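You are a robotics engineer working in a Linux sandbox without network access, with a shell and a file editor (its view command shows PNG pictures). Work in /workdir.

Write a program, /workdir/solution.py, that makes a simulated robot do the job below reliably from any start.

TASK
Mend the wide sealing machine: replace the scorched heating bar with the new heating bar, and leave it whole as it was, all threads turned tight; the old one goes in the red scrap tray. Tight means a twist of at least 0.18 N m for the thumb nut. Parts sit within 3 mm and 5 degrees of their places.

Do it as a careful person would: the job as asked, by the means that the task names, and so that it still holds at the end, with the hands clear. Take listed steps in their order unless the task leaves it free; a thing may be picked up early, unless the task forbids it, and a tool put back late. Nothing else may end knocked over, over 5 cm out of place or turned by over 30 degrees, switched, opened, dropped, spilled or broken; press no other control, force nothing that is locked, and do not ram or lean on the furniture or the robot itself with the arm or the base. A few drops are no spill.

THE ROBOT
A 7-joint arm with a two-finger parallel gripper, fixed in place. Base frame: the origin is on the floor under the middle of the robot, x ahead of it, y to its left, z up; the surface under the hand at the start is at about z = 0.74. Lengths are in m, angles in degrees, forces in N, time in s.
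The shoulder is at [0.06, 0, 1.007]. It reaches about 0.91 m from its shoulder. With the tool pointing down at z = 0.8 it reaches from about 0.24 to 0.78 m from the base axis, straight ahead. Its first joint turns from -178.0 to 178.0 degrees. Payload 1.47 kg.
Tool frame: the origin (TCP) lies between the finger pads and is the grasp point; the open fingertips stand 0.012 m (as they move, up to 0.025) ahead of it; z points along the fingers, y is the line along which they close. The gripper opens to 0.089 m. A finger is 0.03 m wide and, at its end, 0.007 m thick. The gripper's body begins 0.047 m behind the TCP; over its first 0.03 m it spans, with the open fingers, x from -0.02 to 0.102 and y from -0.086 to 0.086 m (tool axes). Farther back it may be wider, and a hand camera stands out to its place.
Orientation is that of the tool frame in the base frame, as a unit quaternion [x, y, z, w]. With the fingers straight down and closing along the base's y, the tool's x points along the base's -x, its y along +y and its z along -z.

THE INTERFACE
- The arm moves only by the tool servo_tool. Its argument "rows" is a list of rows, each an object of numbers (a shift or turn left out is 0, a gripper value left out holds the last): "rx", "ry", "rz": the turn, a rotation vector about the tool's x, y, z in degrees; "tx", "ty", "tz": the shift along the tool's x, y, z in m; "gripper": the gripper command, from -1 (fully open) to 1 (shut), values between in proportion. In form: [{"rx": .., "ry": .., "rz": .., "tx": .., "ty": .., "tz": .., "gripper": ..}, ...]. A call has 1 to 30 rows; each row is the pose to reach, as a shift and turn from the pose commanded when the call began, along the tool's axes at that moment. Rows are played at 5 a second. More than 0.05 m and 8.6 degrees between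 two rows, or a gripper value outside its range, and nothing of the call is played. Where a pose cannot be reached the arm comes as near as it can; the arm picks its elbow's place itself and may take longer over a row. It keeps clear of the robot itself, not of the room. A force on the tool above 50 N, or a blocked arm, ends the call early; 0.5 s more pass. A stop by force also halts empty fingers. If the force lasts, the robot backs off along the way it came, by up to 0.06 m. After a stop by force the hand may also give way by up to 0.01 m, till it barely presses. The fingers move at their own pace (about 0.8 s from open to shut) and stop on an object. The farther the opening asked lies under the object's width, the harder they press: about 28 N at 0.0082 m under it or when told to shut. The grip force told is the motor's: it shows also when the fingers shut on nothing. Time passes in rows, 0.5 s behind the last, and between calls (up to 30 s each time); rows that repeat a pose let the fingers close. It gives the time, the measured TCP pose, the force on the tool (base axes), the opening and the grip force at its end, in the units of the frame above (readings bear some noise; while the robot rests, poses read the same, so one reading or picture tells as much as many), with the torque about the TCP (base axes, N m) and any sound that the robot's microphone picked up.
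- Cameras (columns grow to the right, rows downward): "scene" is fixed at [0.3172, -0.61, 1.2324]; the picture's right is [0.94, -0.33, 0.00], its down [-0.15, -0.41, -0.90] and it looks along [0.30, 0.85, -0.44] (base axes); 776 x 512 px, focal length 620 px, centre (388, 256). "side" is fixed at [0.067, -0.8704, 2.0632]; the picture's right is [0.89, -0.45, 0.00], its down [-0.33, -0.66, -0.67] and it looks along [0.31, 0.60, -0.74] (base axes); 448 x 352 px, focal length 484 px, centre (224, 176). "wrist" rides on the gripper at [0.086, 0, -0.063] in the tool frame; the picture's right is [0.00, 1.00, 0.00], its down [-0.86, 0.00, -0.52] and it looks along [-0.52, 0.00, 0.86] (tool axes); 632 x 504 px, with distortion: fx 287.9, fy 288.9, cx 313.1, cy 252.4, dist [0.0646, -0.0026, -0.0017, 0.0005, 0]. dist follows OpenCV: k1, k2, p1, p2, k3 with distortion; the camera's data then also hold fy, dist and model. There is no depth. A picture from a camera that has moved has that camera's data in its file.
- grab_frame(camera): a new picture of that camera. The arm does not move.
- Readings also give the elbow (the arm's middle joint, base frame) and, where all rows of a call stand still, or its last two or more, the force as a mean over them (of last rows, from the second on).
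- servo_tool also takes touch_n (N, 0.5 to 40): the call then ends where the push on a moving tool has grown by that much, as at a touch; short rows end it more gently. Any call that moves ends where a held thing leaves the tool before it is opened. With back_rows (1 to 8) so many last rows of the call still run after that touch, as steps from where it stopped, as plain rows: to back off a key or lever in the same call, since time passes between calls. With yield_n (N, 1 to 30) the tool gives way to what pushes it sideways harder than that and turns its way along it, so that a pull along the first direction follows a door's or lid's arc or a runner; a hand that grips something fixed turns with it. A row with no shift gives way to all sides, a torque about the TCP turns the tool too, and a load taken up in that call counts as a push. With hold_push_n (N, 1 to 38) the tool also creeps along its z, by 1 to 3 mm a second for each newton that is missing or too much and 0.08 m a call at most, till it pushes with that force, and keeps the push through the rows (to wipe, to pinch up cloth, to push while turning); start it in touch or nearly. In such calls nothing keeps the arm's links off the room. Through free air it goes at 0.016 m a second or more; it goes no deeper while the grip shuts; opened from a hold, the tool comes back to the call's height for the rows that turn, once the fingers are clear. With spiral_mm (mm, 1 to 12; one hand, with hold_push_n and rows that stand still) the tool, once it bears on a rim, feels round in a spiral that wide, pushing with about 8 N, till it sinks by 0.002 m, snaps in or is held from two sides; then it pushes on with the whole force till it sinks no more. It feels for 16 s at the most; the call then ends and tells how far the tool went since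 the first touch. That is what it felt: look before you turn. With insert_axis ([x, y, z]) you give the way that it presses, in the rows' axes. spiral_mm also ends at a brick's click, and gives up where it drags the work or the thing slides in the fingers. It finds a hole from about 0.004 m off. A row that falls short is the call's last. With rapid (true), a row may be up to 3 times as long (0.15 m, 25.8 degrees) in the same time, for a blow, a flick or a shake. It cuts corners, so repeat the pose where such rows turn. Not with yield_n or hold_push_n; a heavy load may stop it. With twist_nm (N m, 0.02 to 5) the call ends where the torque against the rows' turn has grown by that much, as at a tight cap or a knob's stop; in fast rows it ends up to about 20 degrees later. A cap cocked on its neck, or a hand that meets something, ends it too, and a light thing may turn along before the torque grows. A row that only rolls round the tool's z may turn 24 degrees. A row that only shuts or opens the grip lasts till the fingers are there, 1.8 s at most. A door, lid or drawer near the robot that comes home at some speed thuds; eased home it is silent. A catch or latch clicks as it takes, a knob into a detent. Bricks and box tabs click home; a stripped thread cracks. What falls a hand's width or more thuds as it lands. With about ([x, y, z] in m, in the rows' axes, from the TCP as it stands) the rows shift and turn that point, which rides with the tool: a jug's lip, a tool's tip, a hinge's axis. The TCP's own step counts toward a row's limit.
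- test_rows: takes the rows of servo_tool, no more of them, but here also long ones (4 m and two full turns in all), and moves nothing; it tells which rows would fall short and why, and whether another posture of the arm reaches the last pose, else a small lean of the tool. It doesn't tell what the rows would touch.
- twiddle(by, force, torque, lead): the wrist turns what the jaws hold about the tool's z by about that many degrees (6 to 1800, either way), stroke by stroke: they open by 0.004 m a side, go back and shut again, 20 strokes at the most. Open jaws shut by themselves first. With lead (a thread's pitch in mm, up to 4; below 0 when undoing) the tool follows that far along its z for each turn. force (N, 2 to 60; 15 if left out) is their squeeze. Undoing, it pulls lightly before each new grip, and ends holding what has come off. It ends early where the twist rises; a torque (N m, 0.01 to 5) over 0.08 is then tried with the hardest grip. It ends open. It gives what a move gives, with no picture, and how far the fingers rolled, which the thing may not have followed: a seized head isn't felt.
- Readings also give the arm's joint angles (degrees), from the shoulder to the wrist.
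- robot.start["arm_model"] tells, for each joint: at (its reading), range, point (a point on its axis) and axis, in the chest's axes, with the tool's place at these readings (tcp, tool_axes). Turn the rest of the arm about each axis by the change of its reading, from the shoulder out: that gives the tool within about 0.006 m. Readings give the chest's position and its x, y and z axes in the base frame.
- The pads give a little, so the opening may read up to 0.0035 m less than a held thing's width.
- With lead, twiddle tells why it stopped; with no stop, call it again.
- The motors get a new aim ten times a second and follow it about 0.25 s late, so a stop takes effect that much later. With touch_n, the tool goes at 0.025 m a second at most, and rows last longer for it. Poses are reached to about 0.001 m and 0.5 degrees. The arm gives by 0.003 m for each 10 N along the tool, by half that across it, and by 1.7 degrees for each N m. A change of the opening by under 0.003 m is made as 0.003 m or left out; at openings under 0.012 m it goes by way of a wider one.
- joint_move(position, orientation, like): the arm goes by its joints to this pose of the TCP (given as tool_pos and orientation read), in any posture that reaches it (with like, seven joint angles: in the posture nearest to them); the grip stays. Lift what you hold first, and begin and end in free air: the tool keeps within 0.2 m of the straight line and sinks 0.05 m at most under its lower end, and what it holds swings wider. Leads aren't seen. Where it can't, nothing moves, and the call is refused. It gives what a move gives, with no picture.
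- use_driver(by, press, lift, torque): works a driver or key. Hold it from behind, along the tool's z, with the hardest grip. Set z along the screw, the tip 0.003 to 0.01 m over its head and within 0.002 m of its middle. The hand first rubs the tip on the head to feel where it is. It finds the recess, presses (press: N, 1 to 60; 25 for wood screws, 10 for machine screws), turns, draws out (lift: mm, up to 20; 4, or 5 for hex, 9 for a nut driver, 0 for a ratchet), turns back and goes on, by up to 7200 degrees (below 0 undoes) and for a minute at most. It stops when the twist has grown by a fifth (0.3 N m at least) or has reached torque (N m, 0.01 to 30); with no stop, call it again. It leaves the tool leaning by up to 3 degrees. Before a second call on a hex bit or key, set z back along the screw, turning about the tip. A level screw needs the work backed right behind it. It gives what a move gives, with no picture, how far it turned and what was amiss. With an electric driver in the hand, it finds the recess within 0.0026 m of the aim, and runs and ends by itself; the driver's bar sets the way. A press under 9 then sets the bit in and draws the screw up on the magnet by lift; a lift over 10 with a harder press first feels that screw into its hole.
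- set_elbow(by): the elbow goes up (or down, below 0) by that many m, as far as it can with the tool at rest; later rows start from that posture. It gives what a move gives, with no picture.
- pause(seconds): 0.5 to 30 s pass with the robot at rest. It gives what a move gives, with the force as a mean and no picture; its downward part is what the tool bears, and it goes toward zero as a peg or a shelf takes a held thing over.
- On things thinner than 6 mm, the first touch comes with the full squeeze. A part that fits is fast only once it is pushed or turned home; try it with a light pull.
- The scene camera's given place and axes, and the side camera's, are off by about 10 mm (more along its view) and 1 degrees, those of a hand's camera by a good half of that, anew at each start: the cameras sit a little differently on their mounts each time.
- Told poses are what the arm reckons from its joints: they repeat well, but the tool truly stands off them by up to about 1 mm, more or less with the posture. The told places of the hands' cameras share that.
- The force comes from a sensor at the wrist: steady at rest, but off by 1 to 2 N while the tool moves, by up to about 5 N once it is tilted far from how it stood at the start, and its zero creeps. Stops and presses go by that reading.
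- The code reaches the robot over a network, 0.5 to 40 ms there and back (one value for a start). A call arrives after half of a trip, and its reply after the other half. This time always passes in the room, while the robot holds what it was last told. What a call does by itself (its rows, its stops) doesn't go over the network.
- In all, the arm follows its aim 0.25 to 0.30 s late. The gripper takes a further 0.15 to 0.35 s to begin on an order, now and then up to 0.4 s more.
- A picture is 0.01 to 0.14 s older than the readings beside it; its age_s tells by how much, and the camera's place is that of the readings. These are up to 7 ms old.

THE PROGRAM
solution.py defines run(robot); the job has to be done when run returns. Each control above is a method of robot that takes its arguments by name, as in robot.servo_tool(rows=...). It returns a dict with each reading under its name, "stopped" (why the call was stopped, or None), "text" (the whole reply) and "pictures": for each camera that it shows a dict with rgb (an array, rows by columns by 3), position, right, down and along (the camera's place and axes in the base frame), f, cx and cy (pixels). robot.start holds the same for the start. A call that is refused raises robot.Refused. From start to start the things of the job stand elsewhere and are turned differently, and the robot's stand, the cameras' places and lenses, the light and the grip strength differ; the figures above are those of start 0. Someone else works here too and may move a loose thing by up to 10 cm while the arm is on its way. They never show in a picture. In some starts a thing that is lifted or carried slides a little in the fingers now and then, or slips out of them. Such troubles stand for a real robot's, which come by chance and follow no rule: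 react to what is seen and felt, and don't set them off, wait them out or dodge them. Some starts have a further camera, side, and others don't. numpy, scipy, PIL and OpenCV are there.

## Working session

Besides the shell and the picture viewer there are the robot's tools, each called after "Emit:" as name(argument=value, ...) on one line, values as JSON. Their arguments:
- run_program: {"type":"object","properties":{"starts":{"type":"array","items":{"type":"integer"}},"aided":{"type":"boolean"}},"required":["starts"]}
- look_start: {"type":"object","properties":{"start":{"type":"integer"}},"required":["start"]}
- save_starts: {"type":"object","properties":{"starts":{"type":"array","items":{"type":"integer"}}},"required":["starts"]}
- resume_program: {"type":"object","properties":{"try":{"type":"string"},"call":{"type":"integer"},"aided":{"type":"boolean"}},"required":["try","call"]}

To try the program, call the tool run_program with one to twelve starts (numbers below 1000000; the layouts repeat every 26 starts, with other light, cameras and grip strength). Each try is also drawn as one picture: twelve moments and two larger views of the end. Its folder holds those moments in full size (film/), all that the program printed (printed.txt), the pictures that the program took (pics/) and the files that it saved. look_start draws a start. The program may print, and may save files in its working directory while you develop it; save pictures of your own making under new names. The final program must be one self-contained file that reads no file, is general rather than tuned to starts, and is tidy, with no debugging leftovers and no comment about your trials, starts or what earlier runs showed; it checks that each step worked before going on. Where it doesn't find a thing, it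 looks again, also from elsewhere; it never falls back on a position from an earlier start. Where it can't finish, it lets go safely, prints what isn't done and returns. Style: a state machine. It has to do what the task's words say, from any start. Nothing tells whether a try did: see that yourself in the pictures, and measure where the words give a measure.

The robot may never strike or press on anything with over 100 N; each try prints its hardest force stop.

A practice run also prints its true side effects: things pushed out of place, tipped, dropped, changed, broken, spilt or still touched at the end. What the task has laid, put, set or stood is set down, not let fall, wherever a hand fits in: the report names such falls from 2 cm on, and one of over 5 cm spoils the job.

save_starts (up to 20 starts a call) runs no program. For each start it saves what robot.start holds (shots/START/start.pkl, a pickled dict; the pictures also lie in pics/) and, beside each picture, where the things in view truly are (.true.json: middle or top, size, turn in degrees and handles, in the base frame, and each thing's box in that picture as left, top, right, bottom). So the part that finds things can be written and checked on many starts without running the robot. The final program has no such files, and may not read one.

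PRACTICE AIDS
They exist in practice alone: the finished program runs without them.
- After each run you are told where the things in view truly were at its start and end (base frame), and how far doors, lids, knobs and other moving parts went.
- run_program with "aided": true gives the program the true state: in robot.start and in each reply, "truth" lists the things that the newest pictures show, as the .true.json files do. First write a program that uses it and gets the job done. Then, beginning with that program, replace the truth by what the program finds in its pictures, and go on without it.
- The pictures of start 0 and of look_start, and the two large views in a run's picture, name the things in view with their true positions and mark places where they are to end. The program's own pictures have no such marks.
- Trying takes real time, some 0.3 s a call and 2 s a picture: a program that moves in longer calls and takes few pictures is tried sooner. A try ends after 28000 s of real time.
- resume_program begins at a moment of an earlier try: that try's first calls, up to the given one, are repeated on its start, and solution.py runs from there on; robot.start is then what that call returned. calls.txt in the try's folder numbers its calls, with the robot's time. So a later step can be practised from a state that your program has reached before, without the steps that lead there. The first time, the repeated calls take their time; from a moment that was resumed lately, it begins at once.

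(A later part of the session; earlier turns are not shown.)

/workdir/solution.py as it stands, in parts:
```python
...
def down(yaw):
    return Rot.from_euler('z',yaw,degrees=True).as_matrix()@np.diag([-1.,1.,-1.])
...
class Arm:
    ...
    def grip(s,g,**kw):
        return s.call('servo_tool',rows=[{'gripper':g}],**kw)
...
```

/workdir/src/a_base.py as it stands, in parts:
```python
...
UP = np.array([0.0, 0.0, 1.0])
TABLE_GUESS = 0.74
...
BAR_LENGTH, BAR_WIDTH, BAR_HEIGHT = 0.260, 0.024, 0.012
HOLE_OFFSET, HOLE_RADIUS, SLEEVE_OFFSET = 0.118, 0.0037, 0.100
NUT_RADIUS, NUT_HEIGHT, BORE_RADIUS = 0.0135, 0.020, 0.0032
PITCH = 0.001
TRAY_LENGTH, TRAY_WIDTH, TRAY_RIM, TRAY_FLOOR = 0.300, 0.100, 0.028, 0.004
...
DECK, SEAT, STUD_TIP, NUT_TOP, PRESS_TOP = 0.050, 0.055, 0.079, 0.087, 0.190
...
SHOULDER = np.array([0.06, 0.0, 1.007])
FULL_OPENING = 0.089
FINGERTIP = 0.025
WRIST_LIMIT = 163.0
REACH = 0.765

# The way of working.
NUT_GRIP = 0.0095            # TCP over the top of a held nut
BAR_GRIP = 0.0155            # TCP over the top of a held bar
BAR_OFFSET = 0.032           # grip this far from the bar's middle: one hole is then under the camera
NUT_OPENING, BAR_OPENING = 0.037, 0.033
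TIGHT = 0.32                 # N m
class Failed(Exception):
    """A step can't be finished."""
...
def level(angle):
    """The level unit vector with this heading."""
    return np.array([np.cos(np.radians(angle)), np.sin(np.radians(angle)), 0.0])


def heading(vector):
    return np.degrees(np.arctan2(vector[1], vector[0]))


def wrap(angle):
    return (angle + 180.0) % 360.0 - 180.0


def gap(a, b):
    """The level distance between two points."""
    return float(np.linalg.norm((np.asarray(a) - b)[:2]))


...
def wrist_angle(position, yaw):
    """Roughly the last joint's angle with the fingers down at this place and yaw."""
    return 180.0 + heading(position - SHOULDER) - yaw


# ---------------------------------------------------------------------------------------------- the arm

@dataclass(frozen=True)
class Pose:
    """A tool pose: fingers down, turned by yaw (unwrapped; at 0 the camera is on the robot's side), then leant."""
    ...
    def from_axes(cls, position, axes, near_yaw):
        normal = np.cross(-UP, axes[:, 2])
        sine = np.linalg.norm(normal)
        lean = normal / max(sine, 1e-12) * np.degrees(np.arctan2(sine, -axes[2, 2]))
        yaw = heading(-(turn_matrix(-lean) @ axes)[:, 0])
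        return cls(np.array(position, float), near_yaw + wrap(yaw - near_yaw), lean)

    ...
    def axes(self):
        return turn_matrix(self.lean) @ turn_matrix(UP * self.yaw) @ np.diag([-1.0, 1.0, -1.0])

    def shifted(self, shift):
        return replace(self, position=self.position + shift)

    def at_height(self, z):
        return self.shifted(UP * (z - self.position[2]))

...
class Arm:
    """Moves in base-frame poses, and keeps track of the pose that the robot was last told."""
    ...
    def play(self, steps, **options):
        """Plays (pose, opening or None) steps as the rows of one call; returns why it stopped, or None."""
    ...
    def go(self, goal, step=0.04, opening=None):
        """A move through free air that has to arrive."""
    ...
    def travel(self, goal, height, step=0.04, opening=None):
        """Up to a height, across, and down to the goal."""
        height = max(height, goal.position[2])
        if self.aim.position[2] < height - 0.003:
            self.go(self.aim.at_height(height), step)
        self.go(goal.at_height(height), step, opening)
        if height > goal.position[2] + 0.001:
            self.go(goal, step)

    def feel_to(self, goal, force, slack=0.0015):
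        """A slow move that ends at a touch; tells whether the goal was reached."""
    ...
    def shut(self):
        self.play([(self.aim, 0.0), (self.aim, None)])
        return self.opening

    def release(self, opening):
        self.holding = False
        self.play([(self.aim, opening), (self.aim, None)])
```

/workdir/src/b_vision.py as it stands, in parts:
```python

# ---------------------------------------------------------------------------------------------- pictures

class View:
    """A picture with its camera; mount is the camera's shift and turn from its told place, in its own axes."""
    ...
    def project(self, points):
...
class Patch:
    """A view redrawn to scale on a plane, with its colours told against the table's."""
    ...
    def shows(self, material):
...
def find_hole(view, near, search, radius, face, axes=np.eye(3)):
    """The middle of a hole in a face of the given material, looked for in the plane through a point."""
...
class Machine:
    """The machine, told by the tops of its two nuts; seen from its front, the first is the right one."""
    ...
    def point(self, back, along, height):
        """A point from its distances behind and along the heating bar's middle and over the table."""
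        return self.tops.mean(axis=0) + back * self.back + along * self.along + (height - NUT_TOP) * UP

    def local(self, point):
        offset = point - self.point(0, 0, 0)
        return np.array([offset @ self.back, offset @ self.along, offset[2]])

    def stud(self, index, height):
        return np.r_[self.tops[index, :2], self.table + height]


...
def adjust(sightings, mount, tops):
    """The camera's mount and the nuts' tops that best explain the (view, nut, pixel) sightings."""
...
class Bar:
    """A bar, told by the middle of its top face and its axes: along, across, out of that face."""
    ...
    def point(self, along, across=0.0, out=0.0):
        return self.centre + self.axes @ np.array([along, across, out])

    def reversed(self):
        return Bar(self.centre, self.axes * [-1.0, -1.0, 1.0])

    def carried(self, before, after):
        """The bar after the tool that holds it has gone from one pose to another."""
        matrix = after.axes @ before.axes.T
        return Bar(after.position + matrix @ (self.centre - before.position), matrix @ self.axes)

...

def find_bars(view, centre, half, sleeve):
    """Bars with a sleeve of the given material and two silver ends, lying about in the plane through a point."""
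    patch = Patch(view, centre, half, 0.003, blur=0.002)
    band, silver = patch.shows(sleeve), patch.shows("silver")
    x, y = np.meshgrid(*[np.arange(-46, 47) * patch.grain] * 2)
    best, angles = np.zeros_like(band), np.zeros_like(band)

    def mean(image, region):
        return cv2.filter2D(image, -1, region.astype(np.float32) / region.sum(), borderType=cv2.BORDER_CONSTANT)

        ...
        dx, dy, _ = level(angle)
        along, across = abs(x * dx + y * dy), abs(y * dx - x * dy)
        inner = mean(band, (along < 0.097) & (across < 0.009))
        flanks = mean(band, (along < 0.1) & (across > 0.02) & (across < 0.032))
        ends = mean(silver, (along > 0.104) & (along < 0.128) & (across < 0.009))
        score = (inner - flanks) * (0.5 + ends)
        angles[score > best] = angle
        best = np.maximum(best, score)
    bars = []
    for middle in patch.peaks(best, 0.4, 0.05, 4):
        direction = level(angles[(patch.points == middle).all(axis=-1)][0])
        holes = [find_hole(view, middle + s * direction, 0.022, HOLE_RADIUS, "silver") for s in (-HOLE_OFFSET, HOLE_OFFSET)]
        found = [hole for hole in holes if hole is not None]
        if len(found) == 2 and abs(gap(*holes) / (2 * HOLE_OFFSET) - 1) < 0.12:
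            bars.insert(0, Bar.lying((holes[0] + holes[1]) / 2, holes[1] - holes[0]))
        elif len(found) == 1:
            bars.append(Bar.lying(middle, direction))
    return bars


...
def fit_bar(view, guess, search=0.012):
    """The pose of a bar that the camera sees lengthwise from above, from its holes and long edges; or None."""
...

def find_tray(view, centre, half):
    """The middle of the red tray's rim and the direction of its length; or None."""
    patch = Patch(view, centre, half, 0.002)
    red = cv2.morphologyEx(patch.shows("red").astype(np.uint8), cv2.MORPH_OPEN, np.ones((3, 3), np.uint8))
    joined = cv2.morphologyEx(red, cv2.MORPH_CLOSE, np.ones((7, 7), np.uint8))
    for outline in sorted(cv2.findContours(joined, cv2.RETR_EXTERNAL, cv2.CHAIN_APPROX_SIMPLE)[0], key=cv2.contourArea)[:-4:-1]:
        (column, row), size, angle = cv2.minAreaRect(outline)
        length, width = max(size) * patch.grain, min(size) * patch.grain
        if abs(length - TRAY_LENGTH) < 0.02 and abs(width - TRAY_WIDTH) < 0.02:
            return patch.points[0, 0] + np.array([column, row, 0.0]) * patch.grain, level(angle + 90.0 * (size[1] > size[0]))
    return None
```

```bash
cd /workdir/src; python3 - <<'E'
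s=open('b_vision.py').read()
i=s.index('def find_tray')
s=s[:i]+'''def find_tray(view, centre, half):
    """The middle of the red tray's rim and the direction of its length, even if partly hidden; or None."""
    patch = Patch(view, centre, half, 0.003, blur=0.0015)
    red = cv2.morphologyEx(patch.shows("red"), cv2.MORPH_OPEN, np.ones((3, 3), np.uint8))
    table = patch.shows("table")
    x, y = np.meshgrid(*[np.arange(-58, 59) * patch.grain] * 2)

    def total(image, region):
        area = TRAY_LENGTH * TRAY_WIDTH / patch.grain ** 2
        return cv2.filter2D(image, -1, region.astype(np.float32) / area, borderType=cv2.BORDER_CONSTANT)

    def match(angle):
        dx, dy, _ = level(angle)
        beyond = np.maximum(abs(x * dx + y * dy) - TRAY_LENGTH / 2, abs(y * dx - x * dy) - TRAY_WIDTH / 2)
        inside, around = beyond < 0, (beyond > 0) & (beyond < 0.015)
        score = total(red - 2 * table, inside) + total(0.5 * table - red, around)
        place = np.unravel_index(score.argmax(), score.shape)
        return score[place], angle, place, inside, around

    coarse = max((match(angle) for angle in range(0, 180, 6)), key=lambda m: m[0])[1]
    _, angle, place, inside, around = max((match(coarse + d) for d in range(-4, 5)), key=lambda m: m[0])
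    if total(red, inside)[place] < 0.3 or total(table, inside)[place] > 0.06 or total(red, around)[place] > 0.1:
        return None
    return patch.points[place], level(angle)

'''
s=s.replace('''def find_bars(view, centre, half, sleeve):
    """Bars with a sleeve of the given material and two silver ends, lying about in the plane through a point."""''','''def find_bars(view, centre, half, sleeve):
    """Bars with a sleeve of the given material near a level plane: those with both holes seen, and mere hints."""''')
s=s.replace('''    bars = []
    for middle''','''    bars, hints = [], []
    for middle''').replace('''        found = [hole for hole in holes if hole is not None]
        if len(found) == 2 and abs(gap(*holes) / (2 * HOLE_OFFSET) - 1) < 0.12:
            bars.insert(0, Bar.lying((holes[0] + holes[1]) / 2, holes[1] - holes[0]))
        elif len(found) == 1:
            bars.append(Bar.lying(middle, direction))
    return bars
''','''        if all(hole is not None for hole in holes) and abs(gap(*holes) / (2 * HOLE_OFFSET) - 1) < 0.08:
            bars.append(Bar.lying((holes[0] + holes[1]) / 2, holes[1] - holes[0]))
        else:
            hints.append(middle)
    return bars, hints
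''')
open('b_vision.py','w').write(s)
s=open('a_base.py').read()
s=s.replace("WRIST_LIMIT = 163.0\nREACH = 0.765\n","WRIST_LIMIT = 172.0\n")
s=s.replace('''

# ---------------------------------------------------------------------------------------------- the arm''','''

def wrist_yaws(position, yaw, margin=0.0):
    """The unwrapped values of a yaw that the last joint allows at this place."""
    return [y for y in yaw % 360.0 + np.array([-360.0, 0.0, 360.0]) if abs(wrist_angle(position, y)) < WRIST_LIMIT - margin]


def within_reach(position):
    """The nearest place at the same height that the arm reaches with the fingers down."""
    reach = 0.076 + np.sqrt(0.638 ** 2 - (position[2] + 0.247 - SHOULDER[2]) ** 2)
    outward = level(heading(position - SHOULDER))
    distance = gap(position, SHOULDER)
    return position + outward * (np.clip(distance, 0.24, reach) - distance)


# ---------------------------------------------------------------------------------------------- the arm''')
s=s.replace('''        self.go(goal.at_height(height), step, opening)
''','''        self.go(replace(goal, position=within_reach(goal.at_height(height).position)), step, opening)
''').replace("self.go(self.aim.at_height(height), step)","self.go(replace(self.aim, position=within_reach(self.aim.at_height(height).position)), step)")
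s=s.replace("BAR_OFFSET = 0.032  ","BAR_OFFSET = 0.035  ")
open('a_base.py','w').write(s)
E
cat > c_job.py <<'E'

# ---------------------------------------------------------------------------------------------- the job

class Job:
    """Each state is a method that does one step, checks it and returns the next state."""

    def __init__(self, robot):
        self.robot = robot
        self.arm = Arm(robot)
        self.mount = np.zeros(6)
        self.table_colour = None
        self.machine = None
        self.tray = None
        self.new_bar = None
        self.grip = None              # the held bar, and the tool's pose when it was seen so
        self.bore = None              # where the held nut's bore shows in the picture
        self.nuts = ["on", "on"]      # on each stud: on (as found), off, started or tight
        self.stud = 0
        self.parked = []
        self.old_bar = "on"           # on, loose or scrapped
        self.seated = False

    # ------------------------------------------------------------------ looking

    def look(self):
        picture = self.robot.grab_frame(camera="wrist")["pictures"]["wrist"]
        return View(picture, self.mount, self.table_colour)

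    @property
    def table(self):
        return self.machine.table if self.machine else TABLE_GUESS

    @property
    def clear_height(self):
        """A height of the TCP at which the fingers pass over the raised press bar."""
        return self.table + PRESS_TOP + FINGERTIP + 0.025

    def look_over(self, spot, yaw=None, height=0.28):
        """A picture from high up, with a spot of the table in the clear part of it."""
        yaw = min((90.0, 270.0), key=lambda y: abs(y - self.arm.aim.yaw)) if yaw is None else yaw
        position = within_reach(np.r_[spot[:2], self.table + height] - 0.03 * level(yaw))
        self.arm.travel(Pose(position, yaw), self.clear_height, opening=FULL_OPENING)
        return self.look()

    def search_spots(self):
        """Spots that cover the table round the machine."""
        return [self.machine.point(back, along, 0) for back, along in
                ((0, -0.28), (0, 0.28), (-0.1, 0), (0.08, 0), (-0.15, -0.3), (-0.15, 0.3), (0.05, -0.45), (0.05, 0.45))]

    # ------------------------------------------------------------------ getting to know the place

    def find_machine(self):
        for x, y in ((0.55, 0.08), (0.55, -0.15), (0.55, 0.3), (0.4, 0.0), (0.45, -0.4), (0.45, 0.5)):
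            for _ in range(2):
                yaw = min((90.0, 270.0), key=lambda v: abs(v - self.arm.aim.yaw))
                yaw = yaw if abs(yaw - self.arm.aim.yaw) > 5 or gap(self.arm.aim.position, (x, y, 0)) > 0.1 else 360.0 - yaw
                view = self.look_over(np.array([x, y]), yaw, height=0.36)
                self.machine = find_machine(view)
                if self.machine:
                    self.table_colour = view.table_colour
                    return self.calibrate
        raise Failed("the sealing machine wasn't found")

    def calibrate(self):
        """Sees both nuts from several sides and leans, which gives their places and the camera's mount."""
        # Each is: along the bar, height over the nuts, yaw, lean about the machine's back and along axes.
        stations = [(-0.035, 0.17, 90, 0, 0), (-0.035, 0.045, 90, 0, 0), (-0.12, 0.15, 90, 20, 0), (0.04, 0.19, 90, -20, 0),
                    (0.0, 0.17, 180, 0, 0), (0.0, 0.19, 180, 0, -15)]
        stations += [(-along, height, 360 - yaw, -roll, pitch) for along, height, yaw, roll, pitch in stations[3::-1]]
        if self.arm.aim.yaw > 180:
            stations.reverse()
        sightings, errors = [], []
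        for along, height, yaw, roll, pitch in stations:
            machine = self.machine
            goal = Pose(machine.point(0.003 * pitch, along, NUT_TOP + height), machine.yaw + yaw, roll * machine.back + pitch * machine.along)
            self.arm.travel(goal, self.clear_height, opening=0.06)
            view = self.look()
            for nut, top in enumerate(machine.tops):
                bore = find_hole(view, top, 0.02, BORE_RADIUS, "nut")
                if bore is not None:
                    sightings.append((view, nut, view.project(bore)))
            if sightings:
                self.mount, tops, errors = adjust(sightings, self.mount, machine.tops)
                self.machine = Machine(tops)
        good = [nut for (_, nut, _), error in zip(sightings, errors) if error < 1.2]
        if min(good.count(0), good.count(1)) < 5:
            self.machine = None
            return self.find_machine
        print(f"machine at {np.round(self.machine.point(0, 0, 0), 4)}, turned {self.machine.yaw:.2f}")
        return self.survey

    def survey(self):
        """Makes sure that the tray and the new bar are there before anything is taken apart."""
        self.locate_tray()
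        self.new_bar = self.locate_bar("gold", self.machine.point(0, -0.28, 0))
        return self.next_step

    def locate_tray(self):
        spots = self.search_spots()
        first = self.tray[0] if self.tray else spots[1]
        for spot in [first] + sorted(spots, key=lambda s: gap(s, first)):
            view = self.look_over(spot)
            tray = find_tray(view, np.r_[spot[:2], self.table + TRAY_RIM], 0.36)
            if tray and gap(tray[0], spot) > 0.08:
                tray = find_tray(self.look_over(tray[0]), tray[0], 0.25)
            if tray:
                self.tray = tray
                return
        raise Failed("the scrap tray wasn't found")

    def locate_bar(self, sleeve, first):
        spots = [first] + sorted(self.search_spots(), key=lambda s: gap(s, first))
        for spot in spots:
            for _ in range(2):
                view = self.look_over(spot)
                bars, hints = find_bars(view, np.r_[spot[:2], self.table + 0.017], 0.33, sleeve)
                if bars:
                    return bars[0]
                if not hints or self.machine.local(hints[0])[0] > 0.2:
                    break
                spot = hints[0]
        raise Failed("a heating bar wasn't found")

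    def next_step(self):
        """Picks the next step from what is done so far."""
        if "on" in self.nuts:
            self.stud = self.nuts.index("on")
            return self.undo_nut
        if self.old_bar != "scrapped":
            return self.take_old_bar
        if not self.seated:
            return self.take_new_bar
        for wanted, state in (("started", self.tighten_nut), ("off", self.take_nut)):
            if wanted in self.nuts:
                self.stud = self.nuts.index(wanted)
                return state
        return self.inspect

    # ------------------------------------------------------------------ the nuts

    def stroke(self):
        """The yaws between which the hand may turn over the present stud, its camera off the press bar."""
        straight = wrist_angle(self.machine.tops[self.stud], 0.0)
        if self.stud == 0:
            return max(self.machine.yaw + 10, straight - WRIST_LIMIT + 10), self.machine.yaw + 140
        return self.machine.yaw + 220, min(self.machine.yaw + 350, straight + WRIST_LIMIT - 10)

    def roll(self, start, yaw, step, rise=0.0):
        """Steps that turn the tool about the present stud's axis."""
        count = int(np.ceil(abs(yaw - start.yaw) / step))
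        axis = self.machine.tops[self.stud]
        return [(start.turned(UP * (yaw - start.yaw) * share, axis).shifted(UP * rise * share), None)
                for share in np.arange(1, count + 1) / count]

    def new_hold(self, z, yaw):
        """Steps that let go of the nut on the stud, turn back and take hold of it anew."""
        start = self.arm.aim.at_height(z)
        centred = Pose(np.r_[self.machine.tops[self.stud, :2], z], start.yaw)
        back = self.roll(centred, yaw, 23.0) if abs(yaw - start.yaw) > 0.5 else [(centred, None)]
        return [(start, None), (start, NUT_OPENING), (centred, None)] + back + [back[-1], (back[-1][0], 0.0)]

    def holds_nut(self):
        return abs(self.arm.opening - 2 * NUT_RADIUS) < 0.004

    def comes_off(self):
        """A light pull on the held nut; tells whether it followed. The pull is left on."""
        z = self.arm.pose.position[2]
        pulled = self.arm.aim.at_height(z + 0.003)
        self.arm.play([(pulled, None)] * 2)
        return self.arm.pose.position[2] - z > 0.0013

    def undo_nut(self):
        arm = self.arm
        first, last = self.stroke()
        top = self.machine.stud(self.stud, NUT_TOP)
        self.parking = self.free_spot()
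        arm.travel(Pose(top + UP * 0.045, first), self.clear_height, opening=NUT_OPENING)
        bore = find_hole(self.look(), top, 0.01, BORE_RADIUS, "nut")
        if bore is None:
            raise Failed("no thumb nut shows on its stud")
        z = top[2] + NUT_GRIP
        if not arm.feel_to(arm.aim.at_height(z), 6):
            raise Failed("the fingers don't get round the thumb nut")
        rise = PITCH * (last - first) / 360
        for count in range(40):
            steps = self.new_hold(z + count * rise, first)
            arm.play(steps + self.roll(steps[-1][0], last, 23.0, rise))
            if not self.holds_nut():
                raise Failed("the fingers lost the thumb nut")
            if self.comes_off():
                self.nuts[self.stud] = "off"
                arm.holding = True
                return self.park_nut
        raise Failed("the thumb nut doesn't come off")

    def free_spot(self):
        """A bare spot of the table in front of the machine, near the present stud."""
        wanted = self.machine.point(-0.11, 0.07 * (2 * self.stud - 1), 0)
        patch = Patch(self.look_over(wanted, 90.0 + 180.0 * self.stud, 0.25), wanted, 0.2, 0.003)
        room = cv2.distanceTransform(np.pad(patch.shows("table").astype(np.uint8), 1), cv2.DIST_L2, 3)[1:-1, 1:-1] * patch.grain
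        score = np.minimum(room, 0.06) - 0.2 * np.linalg.norm(patch.points - wanted, axis=-1)
        score[(patch.points - wanted) @ self.machine.back > 0.005] = -1
        place = np.unravel_index(score.argmax(), score.shape)
        if room[place] < 0.035:
            raise Failed("there is no room to set a nut down")
        return patch.points[place]

    def park_nut(self):
        arm = self.arm
        over = self.table + STUD_TIP + 0.006 + NUT_HEIGHT + NUT_GRIP
        if not arm.feel_to(arm.aim.at_height(over), 8):
            raise Failed("the thumb nut sticks on its stud")
        rest = Pose(self.parking + UP * (NUT_HEIGHT + NUT_GRIP), self.machine.yaw + 90 + 180 * self.stud)
        arm.travel(rest.shifted(UP * 0.012), over, step=0.025)
        arm.feel_to(rest.shifted(-UP * 0.003), 3.5)
        arm.release(NUT_OPENING + 0.005)
        arm.go(rest.shifted(UP * 0.06))
        bore = find_hole(self.look(), self.parking + UP * NUT_HEIGHT, 0.02, BORE_RADIUS, "nut")
        self.parked.append(self.parking if bore is None else bore)
        return self.next_step

    def take_nut(self):
        arm = self.arm
        spot = min(self.parked, key=lambda p: gap(p, self.machine.tops[self.stud]))
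        top = np.r_[spot[:2], self.table + NUT_HEIGHT]
        yaw = self.machine.yaw + 90 + 180 * self.stud
        arm.travel(Pose(top + UP * 0.12, yaw), self.clear_height, opening=NUT_OPENING + 0.005)
        top = find_hole(self.look(), top, 0.04, BORE_RADIUS, "nut")
        if top is None:
            raise Failed("a thumb nut wasn't found")
        arm.go(Pose(top + UP * 0.04, yaw))
        top = find_hole(self.look(), top, 0.01, BORE_RADIUS, "nut")
        if top is None:
            return self.take_nut
        if not arm.feel_to(Pose(top + UP * NUT_GRIP, yaw), 6):
            return self.take_nut
        arm.shut()
        if not self.holds_nut():
            arm.release(NUT_OPENING + 0.005)
            return self.take_nut
        arm.holding = True
        self.parked = [p for p in self.parked if p is not spot]
        self.nut_in_hand = arm.pose.axes.T @ (top - arm.pose.position)
        view = self.look()
        bore = find_hole(view, top, 0.006, BORE_RADIUS, "nut")
        self.bore = None if bore is None else view.project(bore)
        return self.start_nut

    def start_nut(self):
        arm = self.arm
        last, first = self.stroke()
        tip = self.machine.stud(self.stud, STUD_TIP)
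        pose = Pose(tip + UP * NUT_HEIGHT, first)
        pose = pose.shifted(-pose.axes @ self.nut_in_hand)
        arm.travel(pose.shifted(UP * 0.008), pose.position[2] + 0.008, step=0.025)
        view = self.look()
        bore = find_hole(view, arm.pose.position + arm.pose.axes @ self.nut_in_hand, 0.012, BORE_RADIUS, "nut")
        print("bore", self.bore, None if bore is None else view.project(bore))
        arm.go(pose.shifted(UP * 0.001), step=0.004)
        arm.play([(arm.aim, None)] * 10, hold_push_n=5, spiral_mm=3)
        print("sunk", pose.position - arm.pose.position, arm.reply["stopped"])
        if pose.position[2] - arm.pose.position[2] < 0.003:
            raise Failed("the thumb nut doesn't go on its stud")
        for _ in range(3):
            arm.play(self.roll(arm.aim, last, 12.0), hold_push_n=4)
            z = arm.pose.position[2]
            if not self.comes_off():
                self.nuts[self.stud] = "started"
                self.nut_z = z
                arm.holding = False
                return self.tighten_nut
            arm.play(self.roll(arm.aim, first, 23.0))
        raise Failed("the thumb nut doesn't catch its thread")

    def tighten_nut(self):
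        arm = self.arm
        last, first = self.stroke()
        seat = self.table + NUT_TOP + NUT_GRIP
        drop = PITCH * (first - last) / 360
        z, stops = self.nut_z, 0
        for _ in range(40):
            arm.play(self.new_hold(max(z, seat), first))
            if not self.holds_nut():
                raise Failed("the fingers lost the thumb nut")
            slow = stops > 0
            steps = self.roll(arm.aim, first - 56 if slow else last, 2.0 if slow else 20.0, 0.0 if slow else -drop)
            stopped = arm.play(steps, twist_nm=TIGHT if slow else 0.15)
            turned = first - arm.pose.yaw
            z -= PITCH * turned / 360
            print("tighten", round(turned), slow, arm.torque, stopped)
            stops = stops + 1 if stopped else 0
            if stops >= 3 and turned < 20:
                self.nuts[self.stud] = "tight"
                arm.release(NUT_OPENING + 0.005)
                arm.go(Pose(self.machine.stud(self.stud, NUT_TOP + 0.05), arm.aim.yaw))
                return self.next_step
        raise Failed("the thumb nut doesn't get tight")

    # ------------------------------------------------------------------ the bars

    @staticmethod
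    def bar_pose(bar, offset, yaw):
        """The tool's pose for holding a bar, the camera towards the bar's own direction."""
        return Pose.from_axes(bar.point(offset, 0, BAR_GRIP), bar.axes * [1.0, -1.0, -1.0], yaw)

    def seat(self, side):
        """The bar in its place, pointing to the first (-1) or the second (1) stud."""
        return Bar.lying(self.machine.point(0, 0, SEAT + BAR_HEIGHT), side * self.machine.along)

    def holds_bar(self):
        return abs(self.arm.opening - BAR_WIDTH) < 0.003

    def held_bar(self):
        """The held bar's pose now, from a new picture."""
        bar, pose = self.grip
        bar = fit_bar(self.look(), bar.carried(pose, self.arm.pose))
        if bar is None:
            raise Failed("the bar doesn't show in the fingers")
        self.grip = bar, self.arm.pose
        return bar

    def pose_for(self, target, near_yaw):
        """The tool's pose that puts the held bar at the target."""
        bar, pose = self.grip
        matrix = target.axes @ bar.axes.T
        return Pose.from_axes(target.centre + matrix @ (pose.position - bar.centre), matrix @ pose.axes, near_yaw)

    def carry_bar(self, goal):
        """Takes the held bar to a pose by way of the machine's front, where it has room to turn."""
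        arm, machine = self.arm, self.machine
        z = goal.position[2]
        start, end = machine.local(arm.aim.position), machine.local(goal.position)
        arm.go(Pose(arm.aim.at_height(z).position, arm.aim.yaw), step=0.015)
        for (back, along, _), yaw in ((start, arm.aim.yaw), (end, goal.yaw)):
            arm.go(Pose(machine.point(min(back, -0.1), along, z - self.table), yaw), step=0.025)
        arm.go(goal, step=0.025)

    def take_old_bar(self):
        arm = self.arm
        bar = self.seat(1)
        pose = self.bar_pose(bar, BAR_OFFSET, self.machine.yaw + 270)
        self.locate_tray()
        arm.travel(pose.shifted(UP * 0.025), self.clear_height, opening=BAR_OPENING)
        if not arm.feel_to(pose, 6):
            raise Failed("the fingers don't get round the old bar")
        arm.shut()
        if not self.holds_bar():
            raise Failed("the old bar isn't held")
        self.grip = bar, arm.pose
        arm.holding = True
        self.old_bar = "loose"
        if not arm.feel_to(pose.shifted(UP * (STUD_TIP - SEAT + 0.012)), 10):
            raise Failed("the old bar sticks on the studs")
        return self.scrap_old_bar

    def scrap_old_bar(self):
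        arm = self.arm
        print("old in hand", self.grip[0].carried(self.grip[1], arm.pose).distance(self.held_bar()))
        carry = STUD_TIP + 0.012 + BAR_HEIGHT
        for _ in range(3):
            middle, direction = self.tray
            options = [(yaw, side) for side in (-1, 1) for yaw in wrist_yaws(middle, heading(-side * direction), 8)]
            yaw, side = min(options, key=lambda o: abs(o[0] - self.machine.yaw - 330))
            over = Bar.lying(np.r_[middle[:2], self.table + carry], side * direction)
            if gap(over.centre, self.grip[0].centre) > 0.03:
                self.carry_bar(self.pose_for(over, yaw))
            self.held_bar()
            seen = find_tray(self.look(), middle, 0.3)
            print("tray", self.tray, seen)
            self.tray = seen or self.tray
            if gap(self.tray[0], middle) < 0.012:
                break
        rest = self.pose_for(replace(over, centre=np.r_[middle[:2], self.table + TRAY_FLOOR + BAR_HEIGHT]), yaw)
        arm.go(rest.shifted(UP * (TRAY_RIM + 0.01)), step=0.02)
        arm.feel_to(rest.shifted(-UP * 0.003), 5)
        print("down", arm.pose.position - rest.position, arm.force)
        arm.release(BAR_OPENING + 0.005)
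        arm.go(rest.shifted(UP * 0.1))
        self.old_bar = "scrapped"
        return self.next_step

    def choose_grip(self, view, bar):
        """The ways of holding a bar, as (bar turned to the camera, offset, yaw), the freest first."""
        ways = []
        for lying in (bar, bar.reversed()):
            patch = Patch(view, lying.centre, (0.2, 0.06), 0.001, lying.axes)
            along, across, _ = np.moveaxis((patch.points - lying.centre) @ lying.axes, -1, 0)
            clutter = patch.seen * (1.0 - patch.shows("table"))
            for offset in np.arange(0.03, 0.061, 0.005):
                tcp = lying.point(offset, 0, BAR_GRIP)
                beside = abs(along - offset) < 0.019
                low = tcp[2] - FINGERTIP - self.table < 0.0135
                cost = (6.0 if low else 0.5) * clutter[beside & (abs(across) > 0.015) & (abs(across) < 0.028)].mean()
                cost += 1.5 * clutter[beside & (abs(across) > 0.028) & (abs(across) < 0.05)].mean()
                cost += 10.0 * abs(offset - BAR_OFFSET) + 100.0 * gap(within_reach(tcp + UP * 0.03), tcp)
                camera = self.machine.local(lying.point(offset + 0.086))
                cost += 2.0 * (camera[0] > 0.05 and abs(camera[1]) < 0.15)
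                for yaw in wrist_yaws(tcp, heading(-lying.axes[:, 0])):
                    ways.append((cost + 0.1 * max(abs(wrist_angle(tcp, yaw)) - 160, 0), lying, offset, yaw))
        return [way[1:] for way in sorted(ways, key=lambda way: way[0])]

    def take_bar(self, bar):
        """Takes hold of a loose bar seen at about this pose; tells whether it is held."""
        arm = self.arm
        yaw = wrist_yaws(bar.centre, heading(-bar.axes[:, 0]), 15)
        if not yaw or (wrist_yaws(bar.centre, heading(bar.axes[:, 0]), 15) and bar.axes[:, 0] @ (bar.centre - SHOULDER) > 0):
            bar = bar.reversed()
            yaw = wrist_yaws(bar.centre, heading(-bar.axes[:, 0]), 15)
        above = Pose(within_reach(np.r_[bar.point(0.03)[:2], self.clear_height - 0.03]), yaw[0])
        arm.travel(above, self.clear_height, opening=FULL_OPENING)
        view = self.look()
        bar = fit_bar(view, bar, 0.025)
        if bar is None:
            return False
        for bar, offset, yaw in self.choose_grip(view, bar)[:1]:
            print("grip", offset, yaw)
            pose = self.bar_pose(bar, offset, yaw)
            arm.travel(pose.shifted(UP * 0.075), self.clear_height if abs(yaw - arm.aim.yaw) > 20 else 0, opening=BAR_OPENING)
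            for height in (0.025, 0.0):
                bar = fit_bar(self.look(), bar)
                if bar is None:
                    return False
                pose = self.bar_pose(bar, offset, yaw)
                if not arm.feel_to(pose.shifted(UP * height), 6):
                    print("blocked", arm.pose.position - pose.position)
                    return False
            arm.shut()
            if not self.holds_bar():
                arm.release(BAR_OPENING)
                return False
            self.grip = bar, arm.pose
            arm.holding = True
            return True

    def take_new_bar(self):
        self.new_bar = self.locate_bar("gold", self.new_bar.centre)
        return self.seat_new_bar if self.take_bar(self.new_bar) else self.take_new_bar

    def line_up(self, target, yaw):
        """Brings the held bar to a pose, as nearly as the joints allow."""
        arm = self.arm
        bias, twist = np.zeros(3), 0.0
        for _ in range(6):
            goal = self.pose_for(target, yaw)
            goal = replace(goal, position=goal.position + bias, yaw=goal.yaw + twist)
            arm.play([(replace(goal.shifted(np.array([-0.003, 0.003, 0.004])), yaw=goal.yaw + 1.5), None)] * 2 + [(goal, None)] * 2)
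            bar = self.held_bar()
            misses = [gap(bar.point(s), target.point(s)) for s in (-HOLE_OFFSET, HOLE_OFFSET)]
            print("  line up", np.round((bar.centre - target.centre) * 1000, 2), round(wrap(heading(bar.axes[:, 0]) - heading(target.axes[:, 0])), 2), np.round(np.array(misses) * 1000, 2), round(bar.axes[2, 0] * 57.3, 2))
            if max(misses) < 0.0005:
                return
            reached, wanted = arm.pose, self.pose_for(target, yaw)
            bias += 0.7 * (wanted.position - reached.position)
            twist += 0.7 * (wanted.yaw - reached.yaw)

    def seat_new_bar(self):
        arm = self.arm
        side = 1 if arm.aim.yaw - self.machine.yaw > 180 else -1
        yaw = self.machine.yaw + 180 + 90 * side
        seat = self.seat(side)
        rise = STUD_TIP - SEAT

        def over(height, shift=0.0):
            return replace(seat, centre=seat.centre + UP * height + shift)

        arm.go(arm.aim.shifted(UP * 0.02), step=0.01)
        self.held_bar()
        self.carry_bar(self.pose_for(over(rise + 0.015), yaw))
        self.held_bar()
        for attempt in range(4):
            self.line_up(over(rise + 0.003), yaw)
            start = arm.aim
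            free = arm.force, arm.torque
            for depth in (0.0045, 0.006, 0.0075, 0.009):
                arm.play([(start.shifted(-UP * depth), None)] * 2)
                print("   down", np.round((arm.pose.position - start.position) * 1000, 1), arm.force - free[0], np.round(arm.torque - free[1], 2))
            bar = self.held_bar()
            depths = [seat.centre[2] + rise - bar.point(s)[2] for s in (-HOLE_OFFSET, HOLE_OFFSET)]
            print("depths", np.round(depths, 4))
            if min(depths) > 0.003:
                arm.feel_to(arm.aim.shifted(-UP * (rise - np.mean(depths) + 0.003)), 6)
                bar = self.held_bar()
                print("seated", bar.distance(seat), arm.force)
                arm.release(BAR_OPENING)
                arm.go(arm.aim.shifted(UP * 0.04))
                self.seated = True
                return self.next_step
            arm.go(start.shifted(UP * 0.008), step=0.004)
        raise Failed("the new bar doesn't go on the studs")

    def inspect(self):
        self.look_over(self.machine.point(0, 0, 0))
        return None

    def run(self):
        state = self.find_machine
        for _ in range(60):
            if state is None:
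                return
            print(f"[{self.arm.reply['time_s']:.0f} s] {state.__name__}")
            try:
                state = state()
            except (Failed, Dropped) as trouble:
                print("not done:", repr(trouble))
                return


def run(robot):
    Job(robot).run()
E
cat > z_dev.py <<'E'


# ---- development wrapper
import pickle as _pk, time as _tm, os as _os, traceback as _tb
class _Spy:
    def __init__(s,robot):
        s.r=robot; s.start=robot.start; s.Refused=robot.Refused; s.n=0; s.log=[]; s.truth=robot.start.get('truth',[]); s.job=None; s.reply=robot.start
    def servo_tool(s,**kw):
        s.n+=1; L=s.reply=s.r.servo_tool(**kw); s.truth=L.get('truth',s.truth)
        known={'stopped','text','time_s','tool_pos','orientation','ft_force','ft_torque','grip_width','finger_force','joint angles','elbow','chest position','chest axes','truth','pictures','mean force',"joints allow a turn about the tool's z of"}
        extra={k:v for k,v in L.items() if k not in known}
        st=L['stopped']
        if extra or (st and not any(w in st for w in ('as much as was asked','amount asked','sank and bears'))): print('   !!',s.n,L['time_s'],L['tool_pos'],L['grip_width'],st,extra)
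        s.log.append(('move',s.n,{k:v for k,v in L.items() if k not in('pictures','text')},{k:v for k,v in kw.items() if k!='rows'}))
        return L
    def grab_frame(s,**kw):
        s.n+=1; L=s.r.grab_frame(**kw); s.truth=L.get('truth',s.truth)
        p=dict(L['pictures'][kw['camera']]); p['png']=cv2.imencode('.png',p.pop('rgb'))[1]
        import sys
        f=sys._getframe(1); names=[]
        while f and len(names)<4: names.append(f.f_code.co_name); f=f.f_back
        s.log.append(('pic',s.n,p,names,L.get('truth'),s.job.mount.copy(),s.job.table_colour,s.job.machine and s.job.machine.tops.copy()))
        return L
    def __getattr__(s,k):
        s.n+=1; return getattr(s.r,k)
def _truth(spy):
    return '; '.join(f"{t['name'][:5]} {t['centre']} {t['yaw']:.0f} t{t['tilt']}" for t in spy.truth if t['name'] in('thumb nut','new heating bar','scorched heating bar','red scrap tray'))
def run(robot):
    t0=_tm.time()
    spy=_Spy(robot); job=Job(spy); spy.job=job
    np.set_printoptions(suppress=True,linewidth=200)
    try:
        _dev(job,spy)
    except Exception:
        print(_tb.format_exc())
    _pk.dump(spy.log,open('log.pkl','wb'))
    print('real',round(_tm.time()-t0),'calls',spy.n)
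def _dev(job,spy): job.run()
E
cd ..; cat > mk.sh <<'E'
#!/bin/bash
cd /workdir; cat src/a_base.py src/b_vision.py src/c_job.py > lib.py; cat lib.py src/z_dev.py "$@" > solution.py; python3 -m py_compile solution.py
E
chmod +x mk.sh; cat > d1.py <<'E'
def _dev(job,spy):
    job.find_machine(); print(job.machine); job.calibrate(); print('mount',np.round(job.mount*[1e3,1e3,1e3,1,1,1],2)); job.survey(); print(job.tray, job.new_bar.centre); print(_truth(spy))
    for i in range(4):
        st=job.take_new_bar(); print(st.__name__,_truth(spy))
        if st.__name__=='seat_new_bar': break
    arm=job.arm; home=arm.aim
    def rep(tag):
        b=job.held_bar(); p=arm.pose
        print(tag,'in hand',np.round(p.axes.T@(b.centre-p.position)*1000,1),np.round(p.axes.T@b.axes[:,0]*57.3,2)[1:],'at',np.round(b.centre,4),round(heading(b.axes[:,0]),1),_truth(spy)[:60],arm.opening)
    rep('gripped'); arm.go(arm.aim.shifted(UP*0.02),step=0.01); rep('lifted')
    side=1 if arm.aim.yaw>180 else -1; yaw=180+90*side; seat=job.seat(side)
    t=replace(seat,centre=seat.centre+UP*0.05)
    job.carry_bar(job.pose_for(t,yaw)); rep('carried')
    job.line_up(t,yaw); rep('lined')
E
./mk.sh d1.py
```

```text
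(no output)
```

Emit:
run_program(starts=[1,6,7,10], aided=true)

```text
start 1: the program ran to its end; ended at 71 s after 58 calls; force stops 0; side effects: seal bar is still touched; picture: runs/011_start1/film.png
truly, at the start (base frame, m): new heating bar middle [0.598, -0.202, 0.758], turned -29.0 degrees; thumb nut middle [0.53, 0.198, 0.817], turned -90.0 degrees; thumb nut middle [0.53, -0.038, 0.817], turned -90.0 degrees; scorched heating bar middle [0.53, 0.08, 0.801], turned -90.0 degrees; scrap tray top [0.59, 0.35, 0.744], turned -90.0 degrees; soy cracker pack middle [0.479, -0.353, 0.767], turned -16.0 degrees; shrimp cracker pack middle [0.56, -0.353, 0.767], turned 95.0 degrees; soy cracker pack middle [0.479, -0.434, 0.767], turned -53.0 degrees; bar rest middle [0.58, -0.195, 0.746], turned 0.0 degrees; seaweed cracker pack middle [0.56, -0.434, 0.767], turned 58.0 degrees; soy cracker pack middle [0.641, -0.353, 0.767], turned -154.0 degrees; seaweed cracker pack middle [0.479, -0.515, 0.767], turned -90.0 degrees; seaweed cracker pack middle [0.641, -0.434, 0.767], turned 169.0 degrees; soy cracker pack middle [0.56, -0.515, 0.767], turned 21.0 degrees; press bar middle [0.649, 0.08, 0.908], turned to 100.0 degrees (shut 0.0, open 100.0)
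truly, at the end (base frame, m): new heating bar middle [0.53, 0.08, 0.849], turned -90.0 degrees; thumb nut middle [0.53, 0.198, 0.817], turned -90.0 degrees; thumb nut middle [0.53, -0.038, 0.817], turned -90.0 degrees; scorched heating bar middle [0.53, 0.08, 0.801], turned -90.0 degrees; scrap tray top [0.59, 0.35, 0.744], turned -90.0 degrees; press bar middle [0.649, 0.08, 0.908], turned to 100.0 degrees (shut 0.0, open 100.0); bar rest middle [0.58, -0.195, 0.746], turned 0.0 degrees; leaflet middle [0.849, 0.007, 0.873], turned -93.0 degrees; red scrap tray middle [0.59, 0.35, 0.754], turned -90.0 degrees; shrimp cracker pack middle [0.56, -0.353, 0.767], turned 95.0 degrees; soy cracker pack middle [0.479, -0.353, 0.767], turned -16.0 degrees; soy cracker pack middle [0.641, -0.353, 0.767], turned -154.0 degrees
truly, parts that move: press bar turns from 0 (shut) to 100 (open) degrees: 100 at the start, 100 to 100 on the way, 100 at the end
Machine(tops=array([[ 0.52295648, -0.0391358 ,  0.827     ],
       [ 0.52445648,  0.1858642 ,  0.827     ]]))
machine at [0.5303 0.0796 0.74  ], turned 0.21
mount [-7.88 -0.9  -0.98 -0.2   0.02 -0.11]
(array([0.58927683, 0.35056988, 0.76800046]), array([ 0.9998477 , -0.01745241,  0.        ])) [ 0.59943857 -0.20450966  0.75700045]
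new h [0.598, -0.202, 0.758] -29 t0; thumb [0.53, 0.198, 0.817] -90 t0; thumb [0.53, -0.038, 0.817] -90 t0; scorc [0.53, 0.08, 0.801] -90 t0
grip 0.03 151.706457219938
seat_new_bar new h [0.598, -0.202, 0.758] -28 t0; thumb [0.53, 0.198, 0.817] -90 t0; thumb [0.53, -0.038, 0.817] -90 t0; scorc [0.53, 0.08, 0.801] -90 t0
gripped in hand [-30.5   0.2  16.4] [-0.16  0.3 ] at [ 0.5979 -0.2023  0.7656] -28.3 new h [0.598, -0.202, 0.758] -28 t0; thumb [0.53, 0.198, 0.8 0.0239
lifted in hand [-30.5   0.2  16.6] [-0.16  0.17] at [ 0.5978 -0.203   0.7852] -28.3 new h [0.598, -0.202, 0.778] -28 t0; thumb [0.53, 0.198, 0.8 0.0239
carried in hand [-30.4  -0.7  16. ] [-0.08  0.53] at [0.5314 0.0792 0.8575] -89.6 new h [0.531, 0.08, 0.85] -90 t1; thumb [0.53, 0.198, 0.817] 0.0239
Traceback (most recent call last):
  File "solution.py", line 1105, in run
    _dev(job,spy)
    ~~~~^^^^^^^^^
  File "solution.py", line 1124, in _dev
    job.line_up(t,yaw); rep('lined')
    ~~~~~~~~~~~^^^^^^^
  File "solution.py", line 1010, in line_up
    bar = self.held_bar()
  File "solution.py", line 881, in held_bar
    raise Failed("the bar doesn't show in the fingers")
<run_path>.Failed: the bar doesn't show in the fingers

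real 129 calls 58

start 6: the program ran to its end; ended at 72 s after 58 calls; force stops 0; side effects: seal bar is still touched; picture: runs/011_start6/film.png
truly, at the start (base frame, m): new heating bar middle [0.61, -0.149, 0.75], turned -133.0 degrees; thumb nut middle [0.53, 0.198, 0.817], turned -90.0 degrees; thumb nut middle [0.53, -0.038, 0.817], turned -90.0 degrees; scorched heating bar middle [0.53, 0.08, 0.801], turned -90.0 degrees; scrap tray top [0.59, 0.35, 0.744], turned -90.0 degrees; press bar middle [0.649, 0.08, 0.908], turned to 100.0 degrees (shut 0.0, open 100.0); bar rest middle [0.579, -0.194, 0.746], turned 0.0 degrees; soy cracker pack middle [0.479, -0.353, 0.767], turned -16.0 degrees
truly, at the end (base frame, m): new heating bar middle [0.53, 0.08, 0.849], turned -90.0 degrees; thumb nut middle [0.53, 0.198, 0.817], turned -90.0 degrees; thumb nut middle [0.53, -0.038, 0.817], turned -90.0 degrees; scorched heating bar middle [0.53, 0.08, 0.801], turned -90.0 degrees; scrap tray top [0.59, 0.35, 0.744], turned -90.0 degrees; press bar middle [0.649, 0.08, 0.908], turned to 100.0 degrees (shut 0.0, open 100.0); bar rest middle [0.579, -0.194, 0.746], turned 0.0 degrees; leaflet middle [0.863, 0.019, 0.873], turned -90.0 degrees; red scrap tray middle [0.59, 0.35, 0.754], turned -90.0 degrees; shrimp cracker pack middle [0.56, -0.353, 0.767], turned 95.0 degrees; soy cracker pack middle [0.479, -0.353, 0.767], turned -16.0 degrees; soy cracker pack middle [0.641, -0.353, 0.767], turned -154.0 degrees
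truly, parts that move: press bar turns from 0 (shut) to 100 (open) degrees: 100 at the start, 100 to 100 on the way, 100 at the end
Machine(tops=array([[ 0.53202689, -0.03652256,  0.827     ],
       [ 0.53352689,  0.18997744,  0.827     ]]))
machine at [0.5297 0.0801 0.7393], turned 0.14
mount [-1.37 -3.03 -1.72 -0.07  0.81 -0.17]
(array([0.58902792, 0.35105894, 0.76731021]), array([ 0.9998477 , -0.01745241,  0.        ])) [ 0.60856962 -0.14898189  0.75631024]
new h [0.61, -0.149, 0.75] -133 t2; thumb [0.53, 0.198, 0.817] -90 t0; thumb [0.53, -0.038, 0.817] -90 t0; scorc [0.53, 0.08, 0.801] -90 t0
grip 0.059999999999999984 46.60819175845378
seat_new_bar new h [0.61, -0.149, 0.75] -133 t2; thumb [0.53, 0.198, 0.817] -90 t0; thumb [0.53, -0.038, 0.817] -90 t0; scorc [0.53, 0.08, 0.801] -90 t0
gripped in hand [-60.5   0.4  16.3] [-0.32  0.39] at [ 0.6099 -0.1487  0.7566] -133.4 new h [0.61, -0.149, 0.75] -133 t2; thumb [0.53, 0.198, 0.81 0.0241
lifted in hand [-60.7   0.3  16.1] [-0.3   0.62] at [ 0.6098 -0.1485  0.7771] -133.3 new h [0.61, -0.149, 0.77] -133 t2; thumb [0.53, 0.198, 0.81 0.0241
carried in hand [-60.4   0.6  16. ] [-0.26  0.44] at [0.5298 0.0796 0.8569] -89.7 new h [0.53, 0.08, 0.85] -90 t1; thumb [0.53, 0.198, 0.817]  0.0241
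  line up [-0.03 -0.24  0.43] 0.11 [0.36 0.31] 0.08
lined in hand [-60.4   0.8  16.3] [-0.25  0.41] at [0.5296 0.0798 0.8565] -89.7 new h [0.53, 0.08, 0.849] -90 t2; thumb [0.53, 0.198, 0.817] 0.0241
real 129 calls 58

start 7: the program ran to its end; ended at 63 s after 50 calls; force stops 0; side effects: seal bar is still touched; picture: runs/011_start7/film.png
truly, at the start (base frame, m): new heating bar middle [0.722, -0.069, 0.756], turned 166.0 degrees; thumb nut middle [0.63, 0.298, 0.817], turned -90.0 degrees; thumb nut middle [0.63, 0.062, 0.817], turned -90.0 degrees; scorched heating bar middle [0.63, 0.18, 0.801], turned -90.0 degrees; scrap tray top [0.69, 0.45, 0.744], turned -90.0 degrees
truly, at the end (base frame, m): new heating bar middle [0.722, -0.068, 0.756], turned 166.0 degrees; thumb nut middle [0.63, 0.298, 0.817], turned -90.0 degrees; thumb nut middle [0.63, 0.062, 0.817], turned -90.0 degrees; scorched heating bar middle [0.63, 0.18, 0.801], turned -90.0 degrees; scrap tray top [0.69, 0.45, 0.744], turned -90.0 degrees; bar rest middle [0.68, -0.094, 0.746], turned 0.0 degrees; soy cracker pack middle [0.741, -0.253, 0.767], turned -154.0 degrees; shrimp cracker pack middle [0.66, -0.253, 0.767], turned 95.0 degrees; soy cracker pack middle [0.579, -0.253, 0.767], turned -16.0 degrees; seaweed cracker pack middle [0.741, -0.334, 0.767], turned 169.0 degrees; seaweed cracker pack middle [0.66, -0.334, 0.767], turned 58.0 degrees; press bar middle [0.749, 0.18, 0.908], turned to 100.0 degrees (shut 0.0, open 100.0); soy cracker pack middle [0.579, -0.334, 0.767], turned -53.0 degrees; leaflet middle [0.969, 0.18, 0.873], turned -90.0 degrees; seaweed cracker pack middle [0.741, -0.415, 0.767], turned 132.0 degrees; soy cracker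 pack middle [0.66, -0.415, 0.767], turned 21.0 degrees
truly, parts that move: press bar turns from 0 (shut) to 100 (open) degrees: 100 at the start, 100 to 100 on the way, 100 at the end
Machine(tops=array([[0.62479308, 0.05189661, 0.827     ],
       [0.62629308, 0.29189661, 0.827     ]]))
machine at [0.63   0.1813 0.7401], turned 0.05
mount [-3.64 -1.15 11.5  -0.29  0.09 -0.24]
(array([0.68976867, 0.4522637 , 0.76813966]), array([ 0.9998477 , -0.01745241,  0.        ])) [ 0.72642776 -0.06943328  0.75713969]
new h [0.722, -0.069, 0.756] 166 t4; thumb [0.63, 0.298, 0.817] -90 t0; thumb [0.63, 0.062, 0.817] -90 t0; scorc [0.63, 0.18, 0.801] -90 t0
grip 0.03 165.79344755992122
seat_new_bar new h [0.722, -0.068, 0.756] 166 t4; thumb [0.63, 0.298, 0.817] -90 t0; thumb [0.63, 0.062, 0.817] -90 t0; scorc [0.63, 0.18, 0.801] -90 t0
Traceback (most recent call last):
  File "solution.py", line 1105, in run
    _dev(job,spy)
    ~~~~^^^^^^^^^
  File "solution.py", line 1120, in _dev
    rep('gripped'); arm.go(arm.aim.shifted(UP*0.02),step=0.01); rep('lifted')
    ~~~^^^^^^^^^^^
  File "solution.py", line 1118, in rep
    b=job.held_bar(); p=arm.pose
  File "solution.py", line 881, in held_bar
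    raise Failed("the bar doesn't show in the fingers")
<run_path>.Failed: the bar doesn't show in the fingers

real 105 calls 50

start 10: the program ran to its end; ended at 81 s after 58 calls; force stops 0; side effects: seal bar is still touched; picture: runs/011_start10/film.png
truly, at the start (base frame, m): new heating bar middle [0.628, -0.299, 0.746], turned -180.0 degrees; thumb nut middle [0.53, 0.148, 0.817], turned -90.0 degrees; thumb nut middle [0.53, -0.088, 0.817], turned -90.0 degrees; scorched heating bar middle [0.53, 0.03, 0.801], turned -90.0 degrees; scrap tray top [0.59, 0.3, 0.744], turned -90.0 degrees; press bar middle [0.649, 0.03, 0.908], turned to 100.0 degrees (shut 0.0, open 100.0); bar rest middle [0.58, -0.245, 0.746], turned 0.0 degrees; soy cracker pack middle [0.479, -0.403, 0.767], turned -16.0 degrees; leaflet middle [0.805, 0.004, 0.873], turned -88.0 degrees; shrimp cracker pack middle [0.56, -0.403, 0.767], turned 95.0 degrees
truly, at the end (base frame, m): new heating bar middle [0.53, 0.03, 0.85], turned -90.0 degrees; thumb nut middle [0.53, 0.148, 0.817], turned -90.0 degrees; thumb nut middle [0.53, -0.088, 0.817], turned -90.0 degrees; scorched heating bar middle [0.53, 0.03, 0.801], turned -90.0 degrees; scrap tray top [0.59, 0.3, 0.744], turned -90.0 degrees; press bar middle [0.649, 0.03, 0.908], turned to 100.0 degrees (shut 0.0, open 100.0); red scrap tray middle [0.59, 0.3, 0.754], turned -90.0 degrees; leaflet middle [0.805, 0.004, 0.873], turned -88.0 degrees; bar rest middle [0.58, -0.245, 0.746], turned 0.0 degrees
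truly, parts that move: press bar turns from 0 (shut) to 100 (open) degrees: 100 at the start, 100 to 100 on the way, 100 at the end
Machine(tops=array([[ 0.5256936 , -0.08424494,  0.827     ],
       [ 0.5256936 ,  0.13925506,  0.827     ]]))
machine at [0.5301 0.0294 0.7394], turned -0.10
mount [-2.75 -1.84  3.22  0.01 -0.61 -0.12]
(array([0.59057236, 0.30041195, 0.76737584]), array([ 0.9998477 , -0.01745241,  0.        ])) [ 0.62583628 -0.29761271  0.75637587]
new h [0.628, -0.299, 0.746] -180 t0; thumb [0.53, 0.148, 0.817] -90 t0; thumb [0.53, -0.088, 0.817] -90 t0; scorc [0.53, 0.03, 0.801] -90 t0
grip 0.04999999999999999 180.21011821324174
seat_new_bar new h [0.628, -0.3, 0.746] -180 t0; thumb [0.53, 0.148, 0.817] -90 t0; thumb [0.53, -0.088, 0.817] -90 t0; scorc [0.53, 0.03, 0.801] -90 t0
gripped in hand [-50.7   0.7  16.6] [0.24 1.66] at [ 0.6277 -0.3009  0.7527] -0.0 new h [0.628, -0.3, 0.746] -180 t0; thumb [0.53, 0.148, 0.81 0.0241
lifted in hand [-50.3   0.6  16.7] [0.42 1.71] at [ 0.6275 -0.3009  0.7731] 0.0 new h [0.628, -0.3, 0.766] -180 t1; thumb [0.53, 0.148, 0.81 0.0241
Traceback (most recent call last):
  File "solution.py", line 1105, in run
    _dev(job,spy)
    ~~~~^^^^^^^^^
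  File "solution.py", line 1123, in _dev
    job.carry_bar(job.pose_for(t,yaw)); rep('carried')
                                        ~~~^^^^^^^^^^^
  File "solution.py", line 1118, in rep
    b=job.held_bar(); p=arm.pose
  File "solution.py", line 881, in held_bar
    raise Failed("the bar doesn't show in the fingers")
<run_path>.Failed: the bar doesn't show in the fingers

real 133 calls 58
```

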